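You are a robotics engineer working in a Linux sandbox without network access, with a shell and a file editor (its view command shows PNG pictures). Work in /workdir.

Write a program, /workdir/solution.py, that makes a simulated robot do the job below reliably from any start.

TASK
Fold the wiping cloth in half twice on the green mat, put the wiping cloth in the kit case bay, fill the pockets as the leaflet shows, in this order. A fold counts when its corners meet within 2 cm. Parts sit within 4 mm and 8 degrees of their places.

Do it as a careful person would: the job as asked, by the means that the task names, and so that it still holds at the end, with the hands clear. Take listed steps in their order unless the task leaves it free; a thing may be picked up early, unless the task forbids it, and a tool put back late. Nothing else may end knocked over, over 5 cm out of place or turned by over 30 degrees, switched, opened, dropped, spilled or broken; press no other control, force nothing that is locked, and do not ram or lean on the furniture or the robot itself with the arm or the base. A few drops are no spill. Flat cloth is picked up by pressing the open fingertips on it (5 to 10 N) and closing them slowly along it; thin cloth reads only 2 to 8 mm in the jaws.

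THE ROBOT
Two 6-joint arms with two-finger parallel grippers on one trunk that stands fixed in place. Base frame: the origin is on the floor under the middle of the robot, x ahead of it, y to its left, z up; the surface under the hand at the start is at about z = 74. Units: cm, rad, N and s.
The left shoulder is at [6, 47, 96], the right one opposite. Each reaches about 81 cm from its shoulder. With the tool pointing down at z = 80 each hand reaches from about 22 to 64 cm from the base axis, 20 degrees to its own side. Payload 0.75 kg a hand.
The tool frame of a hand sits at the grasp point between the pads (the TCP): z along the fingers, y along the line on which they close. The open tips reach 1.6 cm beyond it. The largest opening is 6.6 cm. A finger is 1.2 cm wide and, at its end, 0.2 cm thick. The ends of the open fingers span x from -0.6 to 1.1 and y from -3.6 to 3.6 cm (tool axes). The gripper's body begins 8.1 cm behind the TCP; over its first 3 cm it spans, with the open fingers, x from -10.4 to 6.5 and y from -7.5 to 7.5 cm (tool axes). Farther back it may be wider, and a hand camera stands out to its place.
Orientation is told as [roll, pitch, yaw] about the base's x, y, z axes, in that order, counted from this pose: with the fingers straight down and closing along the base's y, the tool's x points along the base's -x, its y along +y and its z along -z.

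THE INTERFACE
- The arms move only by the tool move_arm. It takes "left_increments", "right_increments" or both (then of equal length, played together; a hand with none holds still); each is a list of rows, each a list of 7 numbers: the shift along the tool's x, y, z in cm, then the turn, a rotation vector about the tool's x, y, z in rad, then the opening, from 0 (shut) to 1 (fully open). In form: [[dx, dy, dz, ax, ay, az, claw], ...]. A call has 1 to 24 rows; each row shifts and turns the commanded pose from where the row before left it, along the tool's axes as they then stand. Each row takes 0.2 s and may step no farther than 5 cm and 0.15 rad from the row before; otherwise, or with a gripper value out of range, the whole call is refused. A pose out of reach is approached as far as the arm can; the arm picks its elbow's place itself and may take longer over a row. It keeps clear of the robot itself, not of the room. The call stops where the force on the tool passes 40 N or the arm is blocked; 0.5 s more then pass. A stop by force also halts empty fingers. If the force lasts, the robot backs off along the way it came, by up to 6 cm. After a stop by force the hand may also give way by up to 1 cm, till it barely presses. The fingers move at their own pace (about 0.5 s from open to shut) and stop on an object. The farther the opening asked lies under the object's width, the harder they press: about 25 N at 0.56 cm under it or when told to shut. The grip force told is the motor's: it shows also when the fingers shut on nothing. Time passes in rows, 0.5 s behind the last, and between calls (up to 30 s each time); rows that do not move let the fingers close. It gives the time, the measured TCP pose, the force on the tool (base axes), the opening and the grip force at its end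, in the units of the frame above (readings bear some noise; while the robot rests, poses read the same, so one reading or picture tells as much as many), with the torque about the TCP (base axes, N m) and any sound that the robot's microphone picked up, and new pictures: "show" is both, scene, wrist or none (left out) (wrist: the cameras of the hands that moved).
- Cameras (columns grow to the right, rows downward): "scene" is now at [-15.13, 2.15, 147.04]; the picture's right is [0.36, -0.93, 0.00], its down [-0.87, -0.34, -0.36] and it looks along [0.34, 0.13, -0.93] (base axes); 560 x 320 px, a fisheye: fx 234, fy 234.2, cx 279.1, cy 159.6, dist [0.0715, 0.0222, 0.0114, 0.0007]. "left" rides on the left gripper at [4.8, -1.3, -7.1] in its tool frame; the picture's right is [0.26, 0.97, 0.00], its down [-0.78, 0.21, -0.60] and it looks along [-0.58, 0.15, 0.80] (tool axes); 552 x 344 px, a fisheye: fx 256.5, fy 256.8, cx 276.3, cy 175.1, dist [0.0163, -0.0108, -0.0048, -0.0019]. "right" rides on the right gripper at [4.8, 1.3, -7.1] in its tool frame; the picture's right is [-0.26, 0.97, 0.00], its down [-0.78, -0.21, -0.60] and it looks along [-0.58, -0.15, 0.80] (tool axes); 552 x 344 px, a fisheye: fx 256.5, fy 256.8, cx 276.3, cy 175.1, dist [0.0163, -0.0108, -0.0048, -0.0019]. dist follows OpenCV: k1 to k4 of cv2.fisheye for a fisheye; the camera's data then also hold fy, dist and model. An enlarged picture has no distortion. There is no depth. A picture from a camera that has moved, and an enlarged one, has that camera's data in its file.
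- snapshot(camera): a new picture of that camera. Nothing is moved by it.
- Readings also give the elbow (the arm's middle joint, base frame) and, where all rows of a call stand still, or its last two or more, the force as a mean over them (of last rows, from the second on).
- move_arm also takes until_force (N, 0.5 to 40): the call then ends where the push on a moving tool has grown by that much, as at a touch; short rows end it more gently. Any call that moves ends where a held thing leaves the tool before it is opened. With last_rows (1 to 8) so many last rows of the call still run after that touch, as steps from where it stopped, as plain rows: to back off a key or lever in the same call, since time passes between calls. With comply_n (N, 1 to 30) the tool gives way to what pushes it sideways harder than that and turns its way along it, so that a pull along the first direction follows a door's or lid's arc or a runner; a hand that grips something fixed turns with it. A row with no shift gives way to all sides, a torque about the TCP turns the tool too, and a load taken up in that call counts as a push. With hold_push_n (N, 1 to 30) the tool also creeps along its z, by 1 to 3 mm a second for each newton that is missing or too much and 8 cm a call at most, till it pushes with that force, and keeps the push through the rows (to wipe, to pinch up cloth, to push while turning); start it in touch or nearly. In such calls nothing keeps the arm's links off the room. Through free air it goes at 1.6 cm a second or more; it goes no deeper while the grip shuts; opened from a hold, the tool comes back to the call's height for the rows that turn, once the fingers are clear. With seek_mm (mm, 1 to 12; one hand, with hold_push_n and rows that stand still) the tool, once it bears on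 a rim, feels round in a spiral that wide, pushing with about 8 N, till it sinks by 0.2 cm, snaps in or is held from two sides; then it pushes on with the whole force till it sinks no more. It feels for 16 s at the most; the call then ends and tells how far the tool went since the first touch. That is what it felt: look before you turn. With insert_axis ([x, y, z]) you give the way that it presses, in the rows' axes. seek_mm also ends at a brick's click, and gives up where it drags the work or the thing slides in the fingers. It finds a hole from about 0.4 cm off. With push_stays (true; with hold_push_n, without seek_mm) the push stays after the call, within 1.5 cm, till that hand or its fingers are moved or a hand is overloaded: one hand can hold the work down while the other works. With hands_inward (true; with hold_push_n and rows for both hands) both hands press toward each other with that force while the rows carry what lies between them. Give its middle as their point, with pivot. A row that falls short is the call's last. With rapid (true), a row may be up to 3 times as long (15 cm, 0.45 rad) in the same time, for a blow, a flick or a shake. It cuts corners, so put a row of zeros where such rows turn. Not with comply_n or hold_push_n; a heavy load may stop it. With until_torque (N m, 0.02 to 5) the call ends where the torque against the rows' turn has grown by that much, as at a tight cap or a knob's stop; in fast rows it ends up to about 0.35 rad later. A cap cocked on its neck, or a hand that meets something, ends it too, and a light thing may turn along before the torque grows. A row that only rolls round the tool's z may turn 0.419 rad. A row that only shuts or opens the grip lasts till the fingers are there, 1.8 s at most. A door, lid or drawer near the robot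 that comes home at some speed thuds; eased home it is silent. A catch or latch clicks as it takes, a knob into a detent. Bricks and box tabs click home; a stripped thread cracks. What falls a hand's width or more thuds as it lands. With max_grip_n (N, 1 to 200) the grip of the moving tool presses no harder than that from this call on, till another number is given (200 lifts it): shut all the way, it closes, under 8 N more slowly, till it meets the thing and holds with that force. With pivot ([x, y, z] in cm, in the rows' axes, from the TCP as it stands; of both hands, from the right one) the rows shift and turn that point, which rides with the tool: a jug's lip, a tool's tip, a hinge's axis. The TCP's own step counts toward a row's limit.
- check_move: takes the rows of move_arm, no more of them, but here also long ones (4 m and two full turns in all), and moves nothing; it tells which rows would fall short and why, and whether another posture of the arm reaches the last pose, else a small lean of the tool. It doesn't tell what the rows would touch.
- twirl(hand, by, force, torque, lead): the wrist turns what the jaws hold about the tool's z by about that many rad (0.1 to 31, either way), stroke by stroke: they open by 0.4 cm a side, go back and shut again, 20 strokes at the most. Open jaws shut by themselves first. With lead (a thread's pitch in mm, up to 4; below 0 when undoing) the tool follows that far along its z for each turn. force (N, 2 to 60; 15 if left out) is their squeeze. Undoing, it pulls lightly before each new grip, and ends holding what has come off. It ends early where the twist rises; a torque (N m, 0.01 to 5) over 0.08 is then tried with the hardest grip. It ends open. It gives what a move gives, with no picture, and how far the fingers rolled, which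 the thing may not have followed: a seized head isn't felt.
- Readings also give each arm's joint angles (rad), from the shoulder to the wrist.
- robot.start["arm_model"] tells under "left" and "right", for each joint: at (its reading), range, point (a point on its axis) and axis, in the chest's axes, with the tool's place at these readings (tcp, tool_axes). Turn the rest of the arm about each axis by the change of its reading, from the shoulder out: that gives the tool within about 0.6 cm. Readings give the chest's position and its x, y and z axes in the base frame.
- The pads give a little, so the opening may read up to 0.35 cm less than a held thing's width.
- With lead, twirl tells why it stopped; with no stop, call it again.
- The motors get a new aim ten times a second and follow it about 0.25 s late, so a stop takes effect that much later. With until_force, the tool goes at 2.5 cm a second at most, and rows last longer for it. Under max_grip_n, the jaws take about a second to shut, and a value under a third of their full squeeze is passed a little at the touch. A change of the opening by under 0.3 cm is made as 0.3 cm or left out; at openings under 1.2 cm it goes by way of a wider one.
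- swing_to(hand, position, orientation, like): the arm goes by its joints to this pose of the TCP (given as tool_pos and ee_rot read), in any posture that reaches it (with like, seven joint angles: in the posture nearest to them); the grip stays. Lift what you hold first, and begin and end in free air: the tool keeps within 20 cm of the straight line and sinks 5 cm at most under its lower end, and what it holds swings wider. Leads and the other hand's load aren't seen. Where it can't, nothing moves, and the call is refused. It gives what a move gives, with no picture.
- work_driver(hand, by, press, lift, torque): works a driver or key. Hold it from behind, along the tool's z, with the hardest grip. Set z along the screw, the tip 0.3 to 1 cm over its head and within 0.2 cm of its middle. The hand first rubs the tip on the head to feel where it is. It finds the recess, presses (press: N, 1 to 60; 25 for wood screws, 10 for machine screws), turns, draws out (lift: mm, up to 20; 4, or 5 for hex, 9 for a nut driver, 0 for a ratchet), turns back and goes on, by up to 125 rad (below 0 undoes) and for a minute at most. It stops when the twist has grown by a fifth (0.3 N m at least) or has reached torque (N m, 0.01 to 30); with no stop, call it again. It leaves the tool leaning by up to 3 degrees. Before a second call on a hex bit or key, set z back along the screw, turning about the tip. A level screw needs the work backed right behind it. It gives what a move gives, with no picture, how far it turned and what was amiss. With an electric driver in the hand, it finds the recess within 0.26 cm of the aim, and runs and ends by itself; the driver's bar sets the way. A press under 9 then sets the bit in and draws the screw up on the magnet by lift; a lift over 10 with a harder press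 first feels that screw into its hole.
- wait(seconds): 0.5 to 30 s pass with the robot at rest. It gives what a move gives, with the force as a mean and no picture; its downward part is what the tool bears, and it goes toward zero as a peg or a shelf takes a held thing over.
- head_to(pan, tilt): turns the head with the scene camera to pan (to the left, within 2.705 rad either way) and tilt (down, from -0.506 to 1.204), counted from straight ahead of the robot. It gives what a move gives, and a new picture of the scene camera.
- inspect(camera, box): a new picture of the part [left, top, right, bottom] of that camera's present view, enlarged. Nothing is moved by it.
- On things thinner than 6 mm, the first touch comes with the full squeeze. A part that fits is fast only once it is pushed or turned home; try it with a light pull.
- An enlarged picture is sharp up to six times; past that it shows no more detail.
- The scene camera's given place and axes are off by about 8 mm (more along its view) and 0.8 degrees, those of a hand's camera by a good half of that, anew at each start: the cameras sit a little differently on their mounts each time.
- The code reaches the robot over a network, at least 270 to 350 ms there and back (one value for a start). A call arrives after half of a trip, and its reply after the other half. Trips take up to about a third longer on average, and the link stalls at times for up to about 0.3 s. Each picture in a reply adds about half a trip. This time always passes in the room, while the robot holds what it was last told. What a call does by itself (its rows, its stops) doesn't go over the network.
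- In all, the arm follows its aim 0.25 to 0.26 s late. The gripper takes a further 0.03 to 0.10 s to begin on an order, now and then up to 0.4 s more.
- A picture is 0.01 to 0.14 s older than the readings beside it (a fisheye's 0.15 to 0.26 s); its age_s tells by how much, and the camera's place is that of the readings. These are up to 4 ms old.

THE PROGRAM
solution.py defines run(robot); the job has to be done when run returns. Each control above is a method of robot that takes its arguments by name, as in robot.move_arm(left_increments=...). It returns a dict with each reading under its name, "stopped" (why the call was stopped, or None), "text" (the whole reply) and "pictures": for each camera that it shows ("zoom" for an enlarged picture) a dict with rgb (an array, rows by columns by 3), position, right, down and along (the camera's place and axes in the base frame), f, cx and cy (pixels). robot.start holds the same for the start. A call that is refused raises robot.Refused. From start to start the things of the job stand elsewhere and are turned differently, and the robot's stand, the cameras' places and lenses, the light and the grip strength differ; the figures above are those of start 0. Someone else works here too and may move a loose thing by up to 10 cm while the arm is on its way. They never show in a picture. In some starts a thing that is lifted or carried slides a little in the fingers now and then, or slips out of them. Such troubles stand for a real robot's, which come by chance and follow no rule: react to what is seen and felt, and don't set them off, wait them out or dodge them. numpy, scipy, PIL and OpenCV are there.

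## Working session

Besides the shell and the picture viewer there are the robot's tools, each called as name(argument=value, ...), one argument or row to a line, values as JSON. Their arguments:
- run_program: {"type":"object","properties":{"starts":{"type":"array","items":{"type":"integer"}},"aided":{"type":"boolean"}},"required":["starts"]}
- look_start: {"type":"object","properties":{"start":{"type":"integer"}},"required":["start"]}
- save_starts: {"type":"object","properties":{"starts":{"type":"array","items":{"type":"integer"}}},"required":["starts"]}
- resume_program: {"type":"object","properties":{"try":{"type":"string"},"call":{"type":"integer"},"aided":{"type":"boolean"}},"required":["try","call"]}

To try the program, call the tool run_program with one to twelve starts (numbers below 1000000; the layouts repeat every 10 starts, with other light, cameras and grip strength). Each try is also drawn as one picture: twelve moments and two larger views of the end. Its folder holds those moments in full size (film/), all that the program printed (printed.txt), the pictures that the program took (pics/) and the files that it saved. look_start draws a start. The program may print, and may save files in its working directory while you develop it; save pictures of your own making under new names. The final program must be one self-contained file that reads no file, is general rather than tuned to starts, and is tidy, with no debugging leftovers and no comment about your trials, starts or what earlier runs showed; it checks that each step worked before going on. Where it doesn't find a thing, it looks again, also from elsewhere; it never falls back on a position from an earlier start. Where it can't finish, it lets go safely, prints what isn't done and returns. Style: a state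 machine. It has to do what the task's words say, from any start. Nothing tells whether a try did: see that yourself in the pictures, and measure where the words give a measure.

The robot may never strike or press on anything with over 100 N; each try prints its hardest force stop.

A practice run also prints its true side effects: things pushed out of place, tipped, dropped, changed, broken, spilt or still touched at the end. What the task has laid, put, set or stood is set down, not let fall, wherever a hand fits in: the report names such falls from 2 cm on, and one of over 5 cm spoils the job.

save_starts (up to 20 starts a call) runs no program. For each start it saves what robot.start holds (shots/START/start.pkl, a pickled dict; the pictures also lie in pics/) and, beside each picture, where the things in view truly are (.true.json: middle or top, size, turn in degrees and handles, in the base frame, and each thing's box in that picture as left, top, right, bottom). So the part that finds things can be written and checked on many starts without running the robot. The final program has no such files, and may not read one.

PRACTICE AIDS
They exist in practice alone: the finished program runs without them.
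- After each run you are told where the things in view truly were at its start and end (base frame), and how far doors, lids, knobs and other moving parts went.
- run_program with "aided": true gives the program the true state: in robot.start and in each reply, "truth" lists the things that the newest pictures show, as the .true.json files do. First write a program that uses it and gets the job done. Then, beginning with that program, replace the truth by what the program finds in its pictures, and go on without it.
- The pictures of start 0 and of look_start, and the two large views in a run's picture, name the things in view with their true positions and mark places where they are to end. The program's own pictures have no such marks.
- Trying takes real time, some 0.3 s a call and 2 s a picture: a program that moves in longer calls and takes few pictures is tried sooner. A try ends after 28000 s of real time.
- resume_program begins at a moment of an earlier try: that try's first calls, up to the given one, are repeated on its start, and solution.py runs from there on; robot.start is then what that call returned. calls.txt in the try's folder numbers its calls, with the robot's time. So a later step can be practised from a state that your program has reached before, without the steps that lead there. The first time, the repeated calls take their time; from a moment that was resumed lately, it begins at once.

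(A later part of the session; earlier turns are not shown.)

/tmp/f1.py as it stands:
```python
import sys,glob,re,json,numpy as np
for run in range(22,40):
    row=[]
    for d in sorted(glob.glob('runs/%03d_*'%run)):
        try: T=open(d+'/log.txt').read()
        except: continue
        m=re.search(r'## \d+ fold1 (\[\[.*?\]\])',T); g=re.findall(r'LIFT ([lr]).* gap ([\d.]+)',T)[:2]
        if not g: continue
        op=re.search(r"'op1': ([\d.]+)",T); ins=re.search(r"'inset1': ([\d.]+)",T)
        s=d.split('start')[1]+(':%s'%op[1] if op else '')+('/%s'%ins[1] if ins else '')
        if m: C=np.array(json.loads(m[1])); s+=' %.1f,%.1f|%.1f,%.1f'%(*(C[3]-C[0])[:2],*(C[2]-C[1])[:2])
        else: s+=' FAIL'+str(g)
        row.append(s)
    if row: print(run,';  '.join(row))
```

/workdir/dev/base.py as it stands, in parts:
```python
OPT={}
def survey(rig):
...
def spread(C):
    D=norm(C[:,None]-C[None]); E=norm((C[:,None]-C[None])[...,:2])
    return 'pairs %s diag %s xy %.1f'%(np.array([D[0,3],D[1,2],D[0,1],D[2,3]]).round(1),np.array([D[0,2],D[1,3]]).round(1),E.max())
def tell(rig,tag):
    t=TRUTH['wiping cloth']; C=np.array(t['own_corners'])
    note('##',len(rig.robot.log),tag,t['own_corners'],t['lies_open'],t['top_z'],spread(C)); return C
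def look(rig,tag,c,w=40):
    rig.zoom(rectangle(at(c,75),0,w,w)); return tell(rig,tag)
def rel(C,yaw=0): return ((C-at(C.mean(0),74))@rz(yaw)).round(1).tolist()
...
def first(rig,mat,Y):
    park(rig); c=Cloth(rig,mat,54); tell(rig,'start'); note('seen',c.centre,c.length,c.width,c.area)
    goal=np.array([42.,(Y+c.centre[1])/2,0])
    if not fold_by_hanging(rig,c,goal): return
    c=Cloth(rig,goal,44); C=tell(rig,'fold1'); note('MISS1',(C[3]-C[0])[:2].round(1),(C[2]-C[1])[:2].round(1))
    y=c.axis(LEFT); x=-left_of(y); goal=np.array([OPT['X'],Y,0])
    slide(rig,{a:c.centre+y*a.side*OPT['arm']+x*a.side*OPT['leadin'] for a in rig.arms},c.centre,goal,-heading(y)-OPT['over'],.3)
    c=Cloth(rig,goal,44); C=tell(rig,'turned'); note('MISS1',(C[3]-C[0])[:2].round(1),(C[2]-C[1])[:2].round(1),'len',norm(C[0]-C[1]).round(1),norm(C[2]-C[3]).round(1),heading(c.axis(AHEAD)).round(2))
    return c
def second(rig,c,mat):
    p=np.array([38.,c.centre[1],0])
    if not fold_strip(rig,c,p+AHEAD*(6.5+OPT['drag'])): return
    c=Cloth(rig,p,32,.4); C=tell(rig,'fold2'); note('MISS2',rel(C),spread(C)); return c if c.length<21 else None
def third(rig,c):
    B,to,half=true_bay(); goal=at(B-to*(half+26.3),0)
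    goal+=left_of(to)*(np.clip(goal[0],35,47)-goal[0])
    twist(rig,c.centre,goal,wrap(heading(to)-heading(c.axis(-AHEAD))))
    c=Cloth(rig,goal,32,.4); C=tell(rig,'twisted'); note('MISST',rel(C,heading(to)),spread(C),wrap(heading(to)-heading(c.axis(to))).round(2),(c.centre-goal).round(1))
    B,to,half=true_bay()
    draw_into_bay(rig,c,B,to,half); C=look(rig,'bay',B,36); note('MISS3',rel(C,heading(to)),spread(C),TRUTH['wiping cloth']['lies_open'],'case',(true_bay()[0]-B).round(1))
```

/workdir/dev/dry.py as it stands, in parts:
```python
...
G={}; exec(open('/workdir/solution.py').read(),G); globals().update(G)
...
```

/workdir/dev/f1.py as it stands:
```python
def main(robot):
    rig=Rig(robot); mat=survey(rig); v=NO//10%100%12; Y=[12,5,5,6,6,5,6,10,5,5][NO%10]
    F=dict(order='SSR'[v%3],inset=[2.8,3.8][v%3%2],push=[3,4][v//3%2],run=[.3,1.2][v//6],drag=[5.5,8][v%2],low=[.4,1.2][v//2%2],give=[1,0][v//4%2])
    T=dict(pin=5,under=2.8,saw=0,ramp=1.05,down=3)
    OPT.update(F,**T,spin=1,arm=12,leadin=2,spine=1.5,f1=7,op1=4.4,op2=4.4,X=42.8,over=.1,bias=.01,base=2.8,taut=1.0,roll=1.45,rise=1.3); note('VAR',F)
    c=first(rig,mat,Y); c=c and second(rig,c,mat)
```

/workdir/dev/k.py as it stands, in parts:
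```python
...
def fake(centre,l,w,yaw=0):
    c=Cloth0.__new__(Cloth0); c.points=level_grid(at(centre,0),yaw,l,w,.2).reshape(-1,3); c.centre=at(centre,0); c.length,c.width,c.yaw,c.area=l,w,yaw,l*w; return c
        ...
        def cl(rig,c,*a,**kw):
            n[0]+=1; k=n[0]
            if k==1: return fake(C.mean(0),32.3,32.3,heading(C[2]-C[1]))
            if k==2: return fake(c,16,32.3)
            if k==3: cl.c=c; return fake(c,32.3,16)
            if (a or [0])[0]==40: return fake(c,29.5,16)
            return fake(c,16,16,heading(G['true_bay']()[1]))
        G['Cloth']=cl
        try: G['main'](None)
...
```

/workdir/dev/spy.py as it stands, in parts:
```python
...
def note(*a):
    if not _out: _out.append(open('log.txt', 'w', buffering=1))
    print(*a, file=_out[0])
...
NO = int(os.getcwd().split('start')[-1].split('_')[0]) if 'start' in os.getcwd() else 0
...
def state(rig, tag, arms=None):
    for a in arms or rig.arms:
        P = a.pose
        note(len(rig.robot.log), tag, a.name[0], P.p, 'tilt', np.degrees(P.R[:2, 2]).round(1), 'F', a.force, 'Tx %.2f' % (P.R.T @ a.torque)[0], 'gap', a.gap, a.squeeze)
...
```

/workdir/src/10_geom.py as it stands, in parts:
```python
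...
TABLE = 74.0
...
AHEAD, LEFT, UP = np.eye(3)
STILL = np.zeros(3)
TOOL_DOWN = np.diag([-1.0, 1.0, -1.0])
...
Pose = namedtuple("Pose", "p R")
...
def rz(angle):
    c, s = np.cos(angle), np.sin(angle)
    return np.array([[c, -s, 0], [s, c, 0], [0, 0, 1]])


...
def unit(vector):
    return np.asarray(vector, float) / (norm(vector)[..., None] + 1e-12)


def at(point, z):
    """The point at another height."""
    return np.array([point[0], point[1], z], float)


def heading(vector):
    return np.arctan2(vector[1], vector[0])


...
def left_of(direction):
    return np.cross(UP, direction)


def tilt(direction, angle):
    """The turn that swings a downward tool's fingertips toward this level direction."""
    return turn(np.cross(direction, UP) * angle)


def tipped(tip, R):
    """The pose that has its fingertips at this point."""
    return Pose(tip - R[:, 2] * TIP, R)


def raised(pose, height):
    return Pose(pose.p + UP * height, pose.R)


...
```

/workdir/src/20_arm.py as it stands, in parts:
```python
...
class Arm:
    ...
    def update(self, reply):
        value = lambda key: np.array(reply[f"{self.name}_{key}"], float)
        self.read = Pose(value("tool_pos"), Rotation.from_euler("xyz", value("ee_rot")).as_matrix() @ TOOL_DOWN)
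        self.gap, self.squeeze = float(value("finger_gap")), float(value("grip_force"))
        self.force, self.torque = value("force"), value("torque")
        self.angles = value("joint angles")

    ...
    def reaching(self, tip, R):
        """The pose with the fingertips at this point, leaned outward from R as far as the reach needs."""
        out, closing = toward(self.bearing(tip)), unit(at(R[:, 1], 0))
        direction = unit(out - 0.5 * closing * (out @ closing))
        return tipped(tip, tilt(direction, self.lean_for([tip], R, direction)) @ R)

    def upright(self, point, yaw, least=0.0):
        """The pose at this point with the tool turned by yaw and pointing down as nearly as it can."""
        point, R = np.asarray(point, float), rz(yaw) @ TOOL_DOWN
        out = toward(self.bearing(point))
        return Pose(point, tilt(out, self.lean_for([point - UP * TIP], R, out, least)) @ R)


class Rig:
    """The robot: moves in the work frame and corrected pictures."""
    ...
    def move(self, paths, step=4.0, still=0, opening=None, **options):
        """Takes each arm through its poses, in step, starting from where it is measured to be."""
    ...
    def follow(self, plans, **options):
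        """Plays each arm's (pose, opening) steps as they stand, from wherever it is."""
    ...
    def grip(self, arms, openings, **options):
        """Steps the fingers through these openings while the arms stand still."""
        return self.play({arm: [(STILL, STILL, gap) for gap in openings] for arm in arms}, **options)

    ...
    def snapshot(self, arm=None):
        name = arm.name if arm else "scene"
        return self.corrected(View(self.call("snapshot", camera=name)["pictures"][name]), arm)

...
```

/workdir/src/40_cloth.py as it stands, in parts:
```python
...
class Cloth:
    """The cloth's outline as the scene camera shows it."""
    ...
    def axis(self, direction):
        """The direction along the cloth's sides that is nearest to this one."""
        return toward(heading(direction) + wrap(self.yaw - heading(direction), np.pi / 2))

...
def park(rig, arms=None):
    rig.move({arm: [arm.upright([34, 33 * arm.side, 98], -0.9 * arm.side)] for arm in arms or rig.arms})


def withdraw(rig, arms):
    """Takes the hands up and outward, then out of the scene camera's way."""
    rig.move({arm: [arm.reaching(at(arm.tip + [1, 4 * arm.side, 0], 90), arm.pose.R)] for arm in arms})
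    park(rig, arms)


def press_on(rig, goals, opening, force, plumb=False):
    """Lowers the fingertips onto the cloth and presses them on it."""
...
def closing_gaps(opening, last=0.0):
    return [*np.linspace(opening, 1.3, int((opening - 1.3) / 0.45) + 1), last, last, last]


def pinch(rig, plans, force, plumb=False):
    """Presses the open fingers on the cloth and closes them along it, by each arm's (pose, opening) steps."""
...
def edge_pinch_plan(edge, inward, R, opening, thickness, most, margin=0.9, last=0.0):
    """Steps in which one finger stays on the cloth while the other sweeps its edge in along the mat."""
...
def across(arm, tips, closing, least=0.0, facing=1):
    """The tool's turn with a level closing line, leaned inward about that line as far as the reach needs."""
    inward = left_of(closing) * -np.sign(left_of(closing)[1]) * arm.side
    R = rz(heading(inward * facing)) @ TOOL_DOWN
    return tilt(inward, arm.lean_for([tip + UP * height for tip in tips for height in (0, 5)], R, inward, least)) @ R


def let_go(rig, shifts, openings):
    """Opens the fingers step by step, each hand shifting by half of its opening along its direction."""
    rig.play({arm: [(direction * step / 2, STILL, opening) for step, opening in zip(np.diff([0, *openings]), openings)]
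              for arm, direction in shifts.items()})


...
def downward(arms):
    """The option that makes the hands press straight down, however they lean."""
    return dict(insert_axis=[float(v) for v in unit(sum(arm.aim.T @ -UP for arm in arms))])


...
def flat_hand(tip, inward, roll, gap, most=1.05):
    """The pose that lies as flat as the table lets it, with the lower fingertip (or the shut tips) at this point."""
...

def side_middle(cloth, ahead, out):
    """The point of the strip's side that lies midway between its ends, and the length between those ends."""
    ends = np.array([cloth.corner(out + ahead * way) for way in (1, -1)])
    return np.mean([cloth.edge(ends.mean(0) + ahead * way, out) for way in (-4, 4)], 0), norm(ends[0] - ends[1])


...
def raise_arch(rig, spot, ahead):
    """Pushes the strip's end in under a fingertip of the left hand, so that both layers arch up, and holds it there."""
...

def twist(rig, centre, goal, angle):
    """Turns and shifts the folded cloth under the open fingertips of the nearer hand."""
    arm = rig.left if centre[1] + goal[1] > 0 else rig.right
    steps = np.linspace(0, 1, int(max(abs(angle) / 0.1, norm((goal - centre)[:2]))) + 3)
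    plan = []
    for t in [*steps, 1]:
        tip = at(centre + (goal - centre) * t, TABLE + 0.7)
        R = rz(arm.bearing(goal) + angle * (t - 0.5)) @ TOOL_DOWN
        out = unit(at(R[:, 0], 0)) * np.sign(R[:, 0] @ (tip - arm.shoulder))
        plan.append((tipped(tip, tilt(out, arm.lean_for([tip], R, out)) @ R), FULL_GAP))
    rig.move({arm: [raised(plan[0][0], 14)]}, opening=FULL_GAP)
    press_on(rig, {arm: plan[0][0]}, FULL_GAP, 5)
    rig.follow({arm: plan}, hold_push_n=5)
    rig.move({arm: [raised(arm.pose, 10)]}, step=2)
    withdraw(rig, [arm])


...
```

```bash
cd /workdir; cp src/40_cloth.py dev/old_cloth_039.py; python3 - <<'E'
s=open('src/40_cloth.py').read()
a=s.index('def side_middle'); b=s.index('def twist')
new='''def raise_arch(rig, spot, along):
    """Pushes the strip's end in under a fingertip of the left hand, so that both layers arch up, and holds it there."""
    tips = [at(spot + along * way, TABLE + 0.5) for way in [*np.linspace(0, OPT['push'], 9), OPT['push']]]
    R = across(rig.left, tips, along, 0.7)
    plan = [(tipped(tip, R), 0.0) for tip in tips]
    rig.move({rig.left: [raised(plan[0][0], 12)]}, opening=0)
    push = press_on(rig, {rig.left: plan[0][0]}, 0.0, 4, True)
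    rig.follow({rig.left: plan}, **push, push_stays=True)


def grip_corner(rig, corner, along, inward, opening=5.0):
    """Slips a finger of the right hand into an arch of the open edge, runs it to the corner, and shuts."""
    left, right = rig.arms
    pose = lambda point, height=0.2, gap=opening: flat_hand(at(point, TABLE + height), inward, -np.pi, gap)
    raise_arch(rig, corner + along * 2 + inward * OPT['inset'], along)
    cloth = Cloth(rig, corner + along * 10 + inward * 6, 26); tell(rig, 'ruck')
    mouth = cloth.edge(at(left.tip, 0) + along * 3.1, -inward)
    rig.move({right: [tipped(at(mouth - inward * 10 + along * 6, 92), tilt(inward, lean) @ rz(roll) @ TOOL_DOWN)
                      for lean, roll in ((0.75, 0), (1.0, -1.6), (1.0, -3.0))] + [pose(mouth - inward * 3, 8)]}, opening=opening)
    for height, step in ((2.2, 2.0), (1.1, 0.5), (0.3, 0.4)):
        rig.move({right: [raised(pose(mouth - inward * 1.5), height)]}, step, still=1)
    down = dict(hold_push_n=3, **downward([right]))
    rig.grip([right], [opening] * 5, **down)
    look(rig, 'arch', mouth, 20)
    inside = mouth + inward * OPT['under']
    rig.follow({right: [(pose(point), opening) for point in [*np.linspace(mouth - inward * 1.5, inside, 9), inside]]}, **down)
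    look(rig, 'under', mouth, 20)
    rig.move({left: [Pose(left.pose.p + UP * 4 + inward, left.pose.R), Pose(left.pose.p + UP * 10 + inward * 14 + along * 8, left.pose.R)]}, step=2)
    park(rig, [left])
    goal = corner + along * OPT['flap'] + inward * OPT['under']
    rig.move({right: [pose(goal + along * 1.2, OPT['run'])]}, step=0.7, still=1)
    rig.move({right: [pose(goal, OPT['run'])]}, step=0.4, still=1)
    C = look(rig, 'run', goal, 20); rig.snapshot(right); note('FLAP run', *((C[[0, 3]] - goal) @ rz(heading(-along))))
    rig.follow({right: [(pose(goal, 0.2 + OPT['rise'] * (1 - gap / opening), gap), gap) for gap in closing_gaps(opening)]})
    C = look(rig, 'shut', goal, 20); note('FLAP shut', *((C[[0, 3]] - right.tip) @ right.pose.R), right.gap)


def fold_by_turning(rig, cloth):
    """Turns the strip's far half over toward the robot like a page. Its open side is on the right."""
    left, right = rig.arms
    ahead = cloth.axis(AHEAD)
    aside = left_of(ahead)
    corner, target = cloth.corner(ahead - aside), cloth.corner(-ahead - aside)
    width, length = (cloth.corner(ahead + aside) - corner) @ aside, (corner - target) @ ahead
    grip_corner(rig, corner, -ahead, aside)
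    seen = Cloth(rig, cloth.centre, 40); C = tell(rig, 'held')
    target = seen.corner(-ahead - aside)
    edge = seen.edge(seen.corner(aside + ahead) - aside * OPT['spine'] - ahead * 2, ahead)
    R = across(left, [at(edge, TABLE)], ahead, 0.3)
    pinch(rig, {left: edge_pinch_plan(edge, -ahead, R, 4.8, 0.15, 0.1)}, 7, True)
    rig.move({left: [raised(left.pose, 5)], right: [raised(right.pose, 4)]}, step=1.5, still=1)
    state(rig, 'LIFT'); C = look(rig, 'lift2', corner + aside * 8, 26); note('FLAP lift', *((C[[0, 3]] - right.tip) @ right.pose.R))
    if min(arm.gap for arm in rig.arms) < 0.1:
        return False
    ends = {left: (OPT['hem'], width - OPT['spine']), right: (OPT['flap'], OPT['under'] + 0.3)}
    radius = length / 2 - 3

    def go(*stations, arms=rig.arms, **options):
        paths = {arm: [] for arm in rig.arms}
        for back, height, roll in stations:
            tips = {arm: at(target + ahead * (along + back) + aside * inset, TABLE + height) for arm, (along, inset) in ends.items()}
            paths[left].append(left.reaching(at(tips[left], TABLE + max(height, 1.8)), R))
            paths[right].append(flat_hand(tips[right], aside, roll - np.pi, 0.0, 1.15))
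        rig.move({arm: paths[arm] for arm in arms}, **options)

    go((radius + 9, 8.5, 0.9), (radius + 4, radius - 1.3, 1.3), (radius, radius - 0.8, 1.6), step=1.5, still=2)
    C = look(rig, 'top2', at(right.tip, 0) + AHEAD * 12, 24); note('FLAP top', *((C[[0, 3]] - right.tip) @ right.pose.R))
    F = (C[[0, 3]] - right.tip).mean(0) @ right.pose.R
    ends[right] = (abs(F[0]) + OPT['short'], -F[2])
    ends[left] = (OPT['hem'], ends[right][1] + (left.tip - right.tip) @ aside - OPT['slack'])

    def aim():
        seen = Cloth(rig, target + ahead * 1 + aside * 6, 12, width=22, yaw=heading(ahead)); C = tell(rig, 'aim')
        found = seen.corner(-ahead - aside)
        hem = unit(seen.edge(found + aside * 12 + ahead * 2, -ahead) - seen.edge(found + aside * 1.5 + ahead * 2, -ahead))
        note('target', found, C[1], C[2], 'moved', (found - target)[:2], 'yaw', heading(-left_of(hem)).round(2), heading(ahead).round(2))
        return found + ahead * 0.4

    target = aim()
    go((radius - 4, radius - 2.5, 2.1), (4.5, 6.5, 2.7), step=1.5, still=1)
    target = aim()
    go((1.2, 3.9, 3.0), step=1.0, still=1)
    go((0.3, 2.6, 3.1), step=0.7, still=1)
    go((0, OPT['low'], 3.14), step=0.5, still=1)
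    middle = target + ahead * 8 + aside * 8
    C = look(rig, 'laid2', middle, 28); note('tip', right.tip - target, 'FLAP', *((C[[0, 3]] - right.tip) @ right.pose.R))
    let_go(rig, {left: STILL}, (1.5, 2.8, 2.8))
    rig.move({left: [Pose(left.pose.p - ahead * 0.7 + UP * 4, left.pose.R), Pose(left.pose.p - ahead * 1.5 + aside * 3 + UP * 10, left.pose.R)]}, step=1.2)
    look(rig, 'left2', middle, 28)
    if OPT['pin2']:
        spot = at(right.tip + aside * 3.5 + ahead * 1.0, TABLE + 0.8)
        pin = tipped(spot, across(left, [spot], ahead, 0.7))
        rig.move({left: [raised(pin, 8)]}, opening=0)
        push = press_on(rig, {left: pin}, 0.0, 4, True)
        rig.grip([left], [0.0] * 2, **push, push_stays=True)
        look(rig, 'pin2', middle, 28)
    low = right.tip
    rig.follow({right: [(flat_hand(low, aside, 0.0, gap, 1.15), gap) for gap in (0.0, 1.5, 2.2, 3.0, 3.0)]})
    held = right.pose
    rig.move({right: [Pose(held.p - aside * 4.5 + UP * OPT['slope'], held.R), Pose(held.p - aside * 7 + UP * 9, held.R)]}, step=1.0)
    look(rig, 'out2', middle, 28)
    rig.move({left: [raised(left.pose, 6)]}, step=2)
    withdraw(rig, rig.arms)
    return True


'''
open('src/40_cloth.py','w').write(s[:a]+new+s[b:])
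s=open('dev/base.py').read()
a=s.index('def second'); b=s.index('def third')
s=s[:a]+'''def second(rig,c,mat):
    p=c.centre-AHEAD*7
    if not fold_by_turning(rig,c): return
    c=Cloth(rig,p,32,.4); C=tell(rig,'fold2'); note('MISS2',rel(C),spread(C),'off',(C[[0,3]].mean(0)-C[[1,2]].mean(0)).round(1)); return c if c.length<21 else None
'''+s[b:]
s=s.replace("goal=np.array([OPT['X'],Y,0])","goal=np.array([max(mat[0]-5.5,41),Y,0])").replace("c.axis(-AHEAD))))","c.axis(AHEAD))))")
open('dev/base.py','w').write(s)
open('dev/f1.py','w').write('''def main(robot):
    rig=Rig(robot); mat=survey(rig); v=NO//10%100%12; Y=[12,5,5,6,6,5,6,10,5,5][NO%10]
    F=dict(pin2=v%2,flap=[2.2,3.2][v//2%2],under=[2.2,2.8,2.8][v%3],run=[.3,1.0][v//6],low=[1.0,1.8][v//3%2],slope=[.5,2.5][v//4%2])
    T=dict(pin=5,saw=0,ramp=1.05,down=3)
    OPT.update(F,**T,spin=1,arm=12,leadin=2,spine=1.8,hem=3.2,f1=7,op1=4.4,over=.1,bias=.01,rise=1.3,inset=2.8,push=3.6,short=0,slack=.2); note('VAR',F)
    c=first(rig,mat,Y); c=c and second(rig,c,mat)
''')
s=open('dev/k.py').read()
s=s.replace("if (a or [0])[0]==40: return fake(c,29.5,16)","if k<8: return fake(cl.c,32,16)")
open('dev/k.py','w').write(s)
E
dev/build.sh dev/base.py dev/f1.py; python3 dev/k.py 0 7 | grep -v ", 21,"
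```

```text
built
0 ('right', 36, [50.0, 6.0, 77.0], [0.7, 1.2, 0.8, 1.2, 0.8, 3.0])
0 ('right', 40, [56.0, 6.0, 77.0], [0.6, 1.5, 0.2, 1.0, 1.0, -2.9])
0 ('right', 48, [56.0, 5.0, 78.0], [0.6, 1.5, 0.2, 0.9, 1.0, -2.9])
70 ('right', 36, [50.0, 6.0, 77.0], [0.7, 1.2, 0.8, 1.2, 0.8, 3.0])
70 ('right', 40, [55.0, 7.0, 78.0], [0.6, 1.5, 0.2, 1.0, 1.0, -2.9])
70 ('right', 48, [56.0, 5.0, 78.0], [0.6, 1.5, 0.2, 0.9, 1.0, -2.8])
1 1 ine 674, in grip_corner File "<string>", line 663, in raise_arch File "<string>", line 570, in across File "<string>", line 224, in lean_for Trouble: the left hand cannot reach [57. -0. 74.]
1 71 ine 674, in grip_corner File "<string>", line 663, in raise_arch File "<string>", line 570, in across File "<string>", line 224, in lean_for Trouble: the left hand cannot reach [57. -0. 74.]
2 2 ine 674, in grip_corner File "<string>", line 663, in raise_arch File "<string>", line 570, in across File "<string>", line 224, in lean_for Trouble: the left hand cannot reach [57. -0. 74.]
2 72 ine 674, in grip_corner File "<string>", line 663, in raise_arch File "<string>", line 570, in across File "<string>", line 224, in lean_for Trouble: the left hand cannot reach [57. -0. 74.]
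3 3 line 674, in grip_corner File "<string>", line 663, in raise_arch File "<string>", line 570, in across File "<string>", line 224, in lean_for Trouble: the left hand cannot reach [55. 1. 74.]
3 73 line 674, in grip_corner File "<string>", line 663, in raise_arch File "<string>", line 570, in across File "<string>", line 224, in lean_for Trouble: the left hand cannot reach [55. 1. 74.]
4 4 line 674, in grip_corner File "<string>", line 663, in raise_arch File "<string>", line 570, in across File "<string>", line 224, in lean_for Trouble: the left hand cannot reach [55. 1. 74.]
4 74 line 674, in grip_corner File "<string>", line 663, in raise_arch File "<string>", line 570, in across File "<string>", line 224, in lean_for Trouble: the left hand cannot reach [55. 1. 74.]
5 5 ine 674, in grip_corner File "<string>", line 663, in raise_arch File "<string>", line 570, in across File "<string>", line 224, in lean_for Trouble: the left hand cannot reach [57. -0. 74.]
5 75 ine 674, in grip_corner File "<string>", line 663, in raise_arch File "<string>", line 570, in across File "<string>", line 224, in lean_for Trouble: the left hand cannot reach [57. -0. 74.]
6 6 line 674, in grip_corner File "<string>", line 663, in raise_arch File "<string>", line 570, in across File "<string>", line 224, in lean_for Trouble: the left hand cannot reach [55. 1. 74.]
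6 76 line 674, in grip_corner File "<string>", line 663, in raise_arch File "<string>", line 570, in across File "<string>", line 224, in lean_for Trouble: the left hand cannot reach [55. 1. 74.]
7 ('right', 39, [52.0, 4.0, 77.0], [0.6, 1.2, 0.8, 1.3, 0.8, 3.0])
7 ('right', 40, [54.0, 4.0, 77.0], [0.6, 1.3, 0.6, 1.1, 0.9, 3.1])
7 ('right', 48, [55.0, 3.0, 78.0], [0.6, 1.3, 0.5, 1.0, 0.9, -3.0])
77 ('right', 39, [51.0, 5.0, 78.0], [0.6, 1.2, 0.8, 1.3, 0.8, 3.0])
77 ('right', 40, [53.0, 5.0, 78.0], [0.6, 1.3, 0.7, 1.2, 0.8, 3.1])
77 ('right', 48, [54.0, 3.0, 78.0], [0.6, 1.3, 0.7, 1.1, 0.9, -3.1])
8 8 ine 674, in grip_corner File "<string>", line 663, in raise_arch File "<string>", line 570, in across File "<string>", line 224, in lean_for Trouble: the left hand cannot reach [57. -0. 74.]
8 78 ine 674, in grip_corner File "<string>", line 663, in raise_arch File "<string>", line 570, in across File "<string>", line 224, in lean_for Trouble: the left hand cannot reach [57. -0. 74.]
9 9 ine 674, in grip_corner File "<string>", line 663, in raise_arch File "<string>", line 570, in across File "<string>", line 224, in lean_for Trouble: the left hand cannot reach [57. -0. 74.]
9 79 ine 674, in grip_corner File "<string>", line 663, in raise_arch File "<string>", line 570, in across File "<string>", line 224, in lean_for Trouble: the left hand cannot reach [57. -0. 74.]
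```

```bash
cd /workdir; python3 - <<'E'
s=open('src/40_cloth.py').read()
a=s.index('def grip_corner'); b=s.index('def twist')
new='''def grip_corner(rig, corner, along, inward, opening=5.0):
    """Slips a finger of the right hand into an arch of the open edge, runs it to the corner, and shuts."""
    left, right = rig.arms
    pose = lambda point, height=0.2, gap=opening: flat_hand(at(point, TABLE + height), inward, 0.0, gap)
    raise_arch(rig, corner + along * 2 + inward * OPT['inset'], along)
    cloth = Cloth(rig, corner + along * 10 + inward * 6, 26); tell(rig, 'ruck')
    mouth = cloth.edge(at(left.tip, 0) + along * 3.1, -inward)
    rig.move({right: [tipped(at(mouth - inward * 10, 90), tilt(inward, 0.75) @ TOOL_DOWN), pose(mouth - inward * 3, 8)]}, opening=opening)
    for height, step in ((2.2, 2.0), (1.1, 0.5), (0.3, 0.4)):
        rig.move({right: [raised(pose(mouth - inward * 1.5), height)]}, step, still=1)
    down = dict(hold_push_n=3, **downward([right]))
    rig.grip([right], [opening] * 5, **down)
    look(rig, 'arch', mouth, 20)
    inside = mouth + inward * OPT['under']
    rig.follow({right: [(pose(point), opening) for point in [*np.linspace(mouth - inward * 1.5, inside, 9), inside]]}, **down)
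    look(rig, 'under', mouth, 20)
    rig.move({left: [Pose(left.pose.p + UP * 4 + inward, left.pose.R), Pose(left.pose.p + UP * 10 + inward * 14, left.pose.R)]}, step=2)
    park(rig, [left])
    goal = corner + along * OPT['flap'] + inward * OPT['under']
    rig.move({right: [pose(goal + along * 1.2, OPT['run'])]}, step=0.7, still=1)
    rig.move({right: [pose(goal, OPT['run'])]}, step=0.4, still=1)
    C = look(rig, 'run', goal, 20); rig.snapshot(right); note('FLAP run', *((C[[1, 2]] - at(goal, 74)) @ rz(heading(along))))
    rig.follow({right: [(pose(goal, 0.2 + OPT['rise'] * (1 - gap / opening), gap), gap) for gap in closing_gaps(opening)]})
    C = look(rig, 'shut', goal, 20); note('FLAP shut', *((C[[1, 2]] - right.tip) @ right.pose.R), right.gap)


def fold_by_turning(rig, cloth, farthest):
    """Turns the strip's near half over like a page. Its open side is on the right."""
    left, right = rig.arms
    ahead = cloth.axis(AHEAD)
    aside = left_of(ahead)
    corner = cloth.corner(-ahead - aside)
    width = (cloth.corner(aside - ahead) - corner) @ aside
    grip_corner(rig, corner, ahead, aside)
    seen = Cloth(rig, cloth.centre, 40); C = tell(rig, 'held')
    edge = seen.edge(seen.corner(aside - ahead) - aside * OPT['spine'] + ahead * 2, -ahead)
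    R = across(left, [at(edge, TABLE)], ahead, 0.3)
    pinch(rig, {left: edge_pinch_plan(edge, ahead, R, 4.8, 0.15, 0.1)}, 7, True)
    rig.move({left: [raised(left.pose, 5)], right: [raised(right.pose, 4)]}, step=1.5, still=1)
    state(rig, 'LIFT'); C = look(rig, 'lift2', corner + aside * 8, 26); note('FLAP lift', *((C[[1, 2]] - right.tip) @ right.pose.R))
    if min(arm.gap for arm in rig.arms) < 0.1:
        return False
    ends = {left: (OPT['hem'], width - OPT['spine']), right: (OPT['flap'], OPT['under'] + 0.3)}
    target, radius = corner + ahead * (farthest - corner[0]), 13.2

    def go(*stations, **options):
        paths = {arm: [] for arm in rig.arms}
        for back, height, roll in stations:
            tips = {arm: at(target - ahead * (along + back) + aside * inset, TABLE + height) for arm, (along, inset) in ends.items()}
            paths[left].append(left.reaching(at(tips[left], TABLE + max(height, 1.8)), R))
            paths[right].append(flat_hand(tips[right], aside, -roll, 0.0, 1.15))
        rig.move(paths, **options)

    go((radius + 7, 9, 0.8), (radius + 3, radius - 0.6, 1.3), step=1.5, still=2)
    C = look(rig, 'top2', at(right.tip, 0) + AHEAD * 14, 30); rig.snapshot(right); note('FLAP top', *((C[[1, 2]] - right.tip) @ right.pose.R))
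    F = (C[[1, 2]] - right.tip).mean(0) @ right.pose.R
    ends[right] = (abs(F[0]) + OPT['short'], -F[2])
    ends[left] = (OPT['hem'], ends[right][1] + (left.tip - right.tip) @ aside - OPT['slack'])
    seen = Cloth(rig, target + ahead * 3 + aside * 6, 14, width=22, yaw=heading(ahead)); C = tell(rig, 'aim')
    found = seen.corner(ahead - aside)
    hem = unit(seen.edge(found + aside * 12 - ahead * 2, ahead) - seen.edge(found + aside * 1.5 - ahead * 2, ahead))
    note('target', found, C[0], C[3], 'moved', (found - target)[:2], 'yaw', heading(-left_of(hem)).round(2), heading(ahead).round(2))
    target = at(C[[0, 3]].mean(0), 0)
    go((radius - 1, radius - 1, 1.7), (radius - 4, radius - 3, 2.1), (4, 6.2, 2.7), step=1.5, still=1)
    rig.snapshot(right); C = tell(rig, 'late'); note('moved', (C[[0, 3]].mean(0) - target)[:2])
    target = at(C[[0, 3]].mean(0), 0)
    go((1.2, 3.9, 3.0), step=1.0, still=1)
    go((0.3, 2.6, 3.05), step=0.7, still=1)
    go((0, OPT['low'], 3.05), step=0.5, still=1)
    middle = target - ahead * 8 + aside * 8
    C = look(rig, 'laid2', middle, 28); note('tip', right.tip - target, 'FLAP', *((C[[1, 2]] - right.tip) @ right.pose.R))
    let_go(rig, {left: STILL}, (1.5, 2.8, 2.8))
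    rig.move({left: [Pose(left.pose.p + ahead * 0.7 + UP * 4, left.pose.R), Pose(left.pose.p + ahead * 1.5 + aside * 3 + UP * 10, left.pose.R)]}, step=1.2)
    look(rig, 'left2', middle, 28); rig.snapshot(right)
    if OPT['pin2']:
        spot = at(right.tip + aside * 3.5 - ahead * 1.5, TABLE + 0.8)
        pin = tipped(spot, across(left, [spot], ahead, 0.7))
        rig.move({left: [raised(pin, 8)]}, opening=0)
        push = press_on(rig, {left: pin}, 0.0, 4, True)
        rig.grip([left], [0.0] * 2, **push, push_stays=True)
        look(rig, 'pin2', middle, 28)
    low = right.tip
    rig.follow({right: [(flat_hand(low, aside, -3.05, gap, 1.15), gap) for gap in (0.0, 1.5, 2.2, 3.0, 3.0)]})
    held = right.pose
    rig.move({right: [Pose(held.p - aside * 4.5 + UP * OPT['slope'], held.R), Pose(held.p - aside * 7 + UP * 9, held.R @ rz(-0.4))]}, step=1.0)
    look(rig, 'out2', middle, 28)
    rig.move({left: [raised(left.pose, 6)]}, step=2)
    rig.move({right: [right.upright([42, -25, 96], -1.5)]})
    withdraw(rig, rig.arms)
    return True


'''
open('src/40_cloth.py','w').write(s[:a]+new+s[b:])
s=open('dev/base.py').read()
s=s.replace("p=c.centre-AHEAD*7","p=at([46,c.centre[1]],0)").replace("fold_by_turning(rig,c)","fold_by_turning(rig,c,53.0)").replace("(C[[0,3]].mean(0)-C[[1,2]].mean(0))","(C[[1,2]].mean(0)-C[[0,3]].mean(0))")
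s=s.replace("max(mat[0]-5.5,41)","42.8").replace("heading(c.axis(AHEAD))))\n    c=Cloth(rig,goal,32","heading(c.axis(-AHEAD))))\n    c=Cloth(rig,goal,32")
open('dev/base.py','w').write(s)
s=open('dev/k.py').read()
s=s.replace("G['Cloth']=cl","G['Cloth']=cl; G['tell']=lambda r,t:np.array([[53,cl.c[1]-8,74],*[rig.right.tip+rig.right.pose.R@[2.2,0,-2.8]]*2,[53,cl.c[1]-8,74]]) if hasattr(cl,'c') else C")
open('dev/k.py','w').write(s)
E
grep -n "twist(" dev/base.py; dev/build.sh dev/base.py dev/f1.py; python3 dev/k.py 0 7 | grep -v ", 21,"
```

```text
41:    twist(rig,c.centre,goal,wrap(heading(to)-heading(c.axis(-AHEAD))))
built
0 ('right', 53, [51.0, 6.0, 77.0], [0.7, 1.2, 0.8, 1.1, 0.8, 3.1])
0 ('right', 56, [51.0, 6.0, 77.0], [0.7, 1.2, 0.7, 1.0, 0.8, -3.1])
70 ('right', 53, [51.0, 6.0, 77.0], [0.7, 1.2, 0.8, 1.1, 0.8, 3.1])
70 ('right', 63, [51.0, 6.0, 77.0], [0.7, 1.2, 0.7, 1.0, 0.8, -3.1])
70 ('right', 64, [51.0, 6.0, 78.0], [0.7, 1.2, 0.8, 1.1, 0.8, 3.1])
7 ('right', 53, [51.0, 4.0, 77.0], [0.7, 1.2, 0.9, 1.0, 0.8, 3.1])
7 ('right', 56, [51.0, 4.0, 77.0], [0.7, 1.2, 0.8, 1.0, 0.8, 3.1])
77 ('right', 53, [51.0, 4.0, 77.0], [0.7, 1.2, 0.9, 1.0, 0.8, 3.1])
77 ('right', 63, [51.0, 4.0, 77.0], [0.7, 1.2, 0.8, 1.0, 0.8, 3.1])
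```

```bash
cd /workdir; sed -i 's/3\.05/2.98/g; s/(1.2, 3.9, 3.0)/(1.2, 3.9, 2.95)/' src/40_cloth.py; sed -i 's/fold_by_turning(rig,c,53.0)/fold_by_turning(rig,c,53-.4*(c.centre[1]-5))/' dev/base.py; sed -i 's/np.array(\[\[53,cl.c\[1\]-8,74\]/np.array([[53-.4*(cl.c[1]-5),cl.c[1]-8,74]/; s/,\[53,cl.c\[1\]-8,74\]\])/,[53-.4*(cl.c[1]-5),cl.c[1]-8,74]])/' dev/k.py; dev/build.sh dev/base.py dev/f1.py; python3 dev/k.py 0 7 | grep -v ", 21,"
```

```text
built
0 ('right', 53, [48.0, 6.0, 77.0], [0.7, 1.1, 0.9, 1.0, 0.7, 3.1])
0 ('right', 56, [48.0, 6.0, 77.0], [0.7, 1.1, 0.9, 1.0, 0.7, 3.1])
70 ('right', 53, [48.0, 6.0, 77.0], [0.7, 1.1, 0.9, 1.0, 0.7, 3.1])
70 ('right', 63, [48.0, 6.0, 77.0], [0.7, 1.1, 0.9, 1.0, 0.7, 3.1])
7 ('right', 53, [49.0, 4.0, 76.0], [0.7, 1.1, 0.9, 1.0, 0.7, 3.1])
77 ('right', 53, [49.0, 4.0, 76.0], [0.7, 1.1, 0.9, 1.0, 0.7, 3.1])
```

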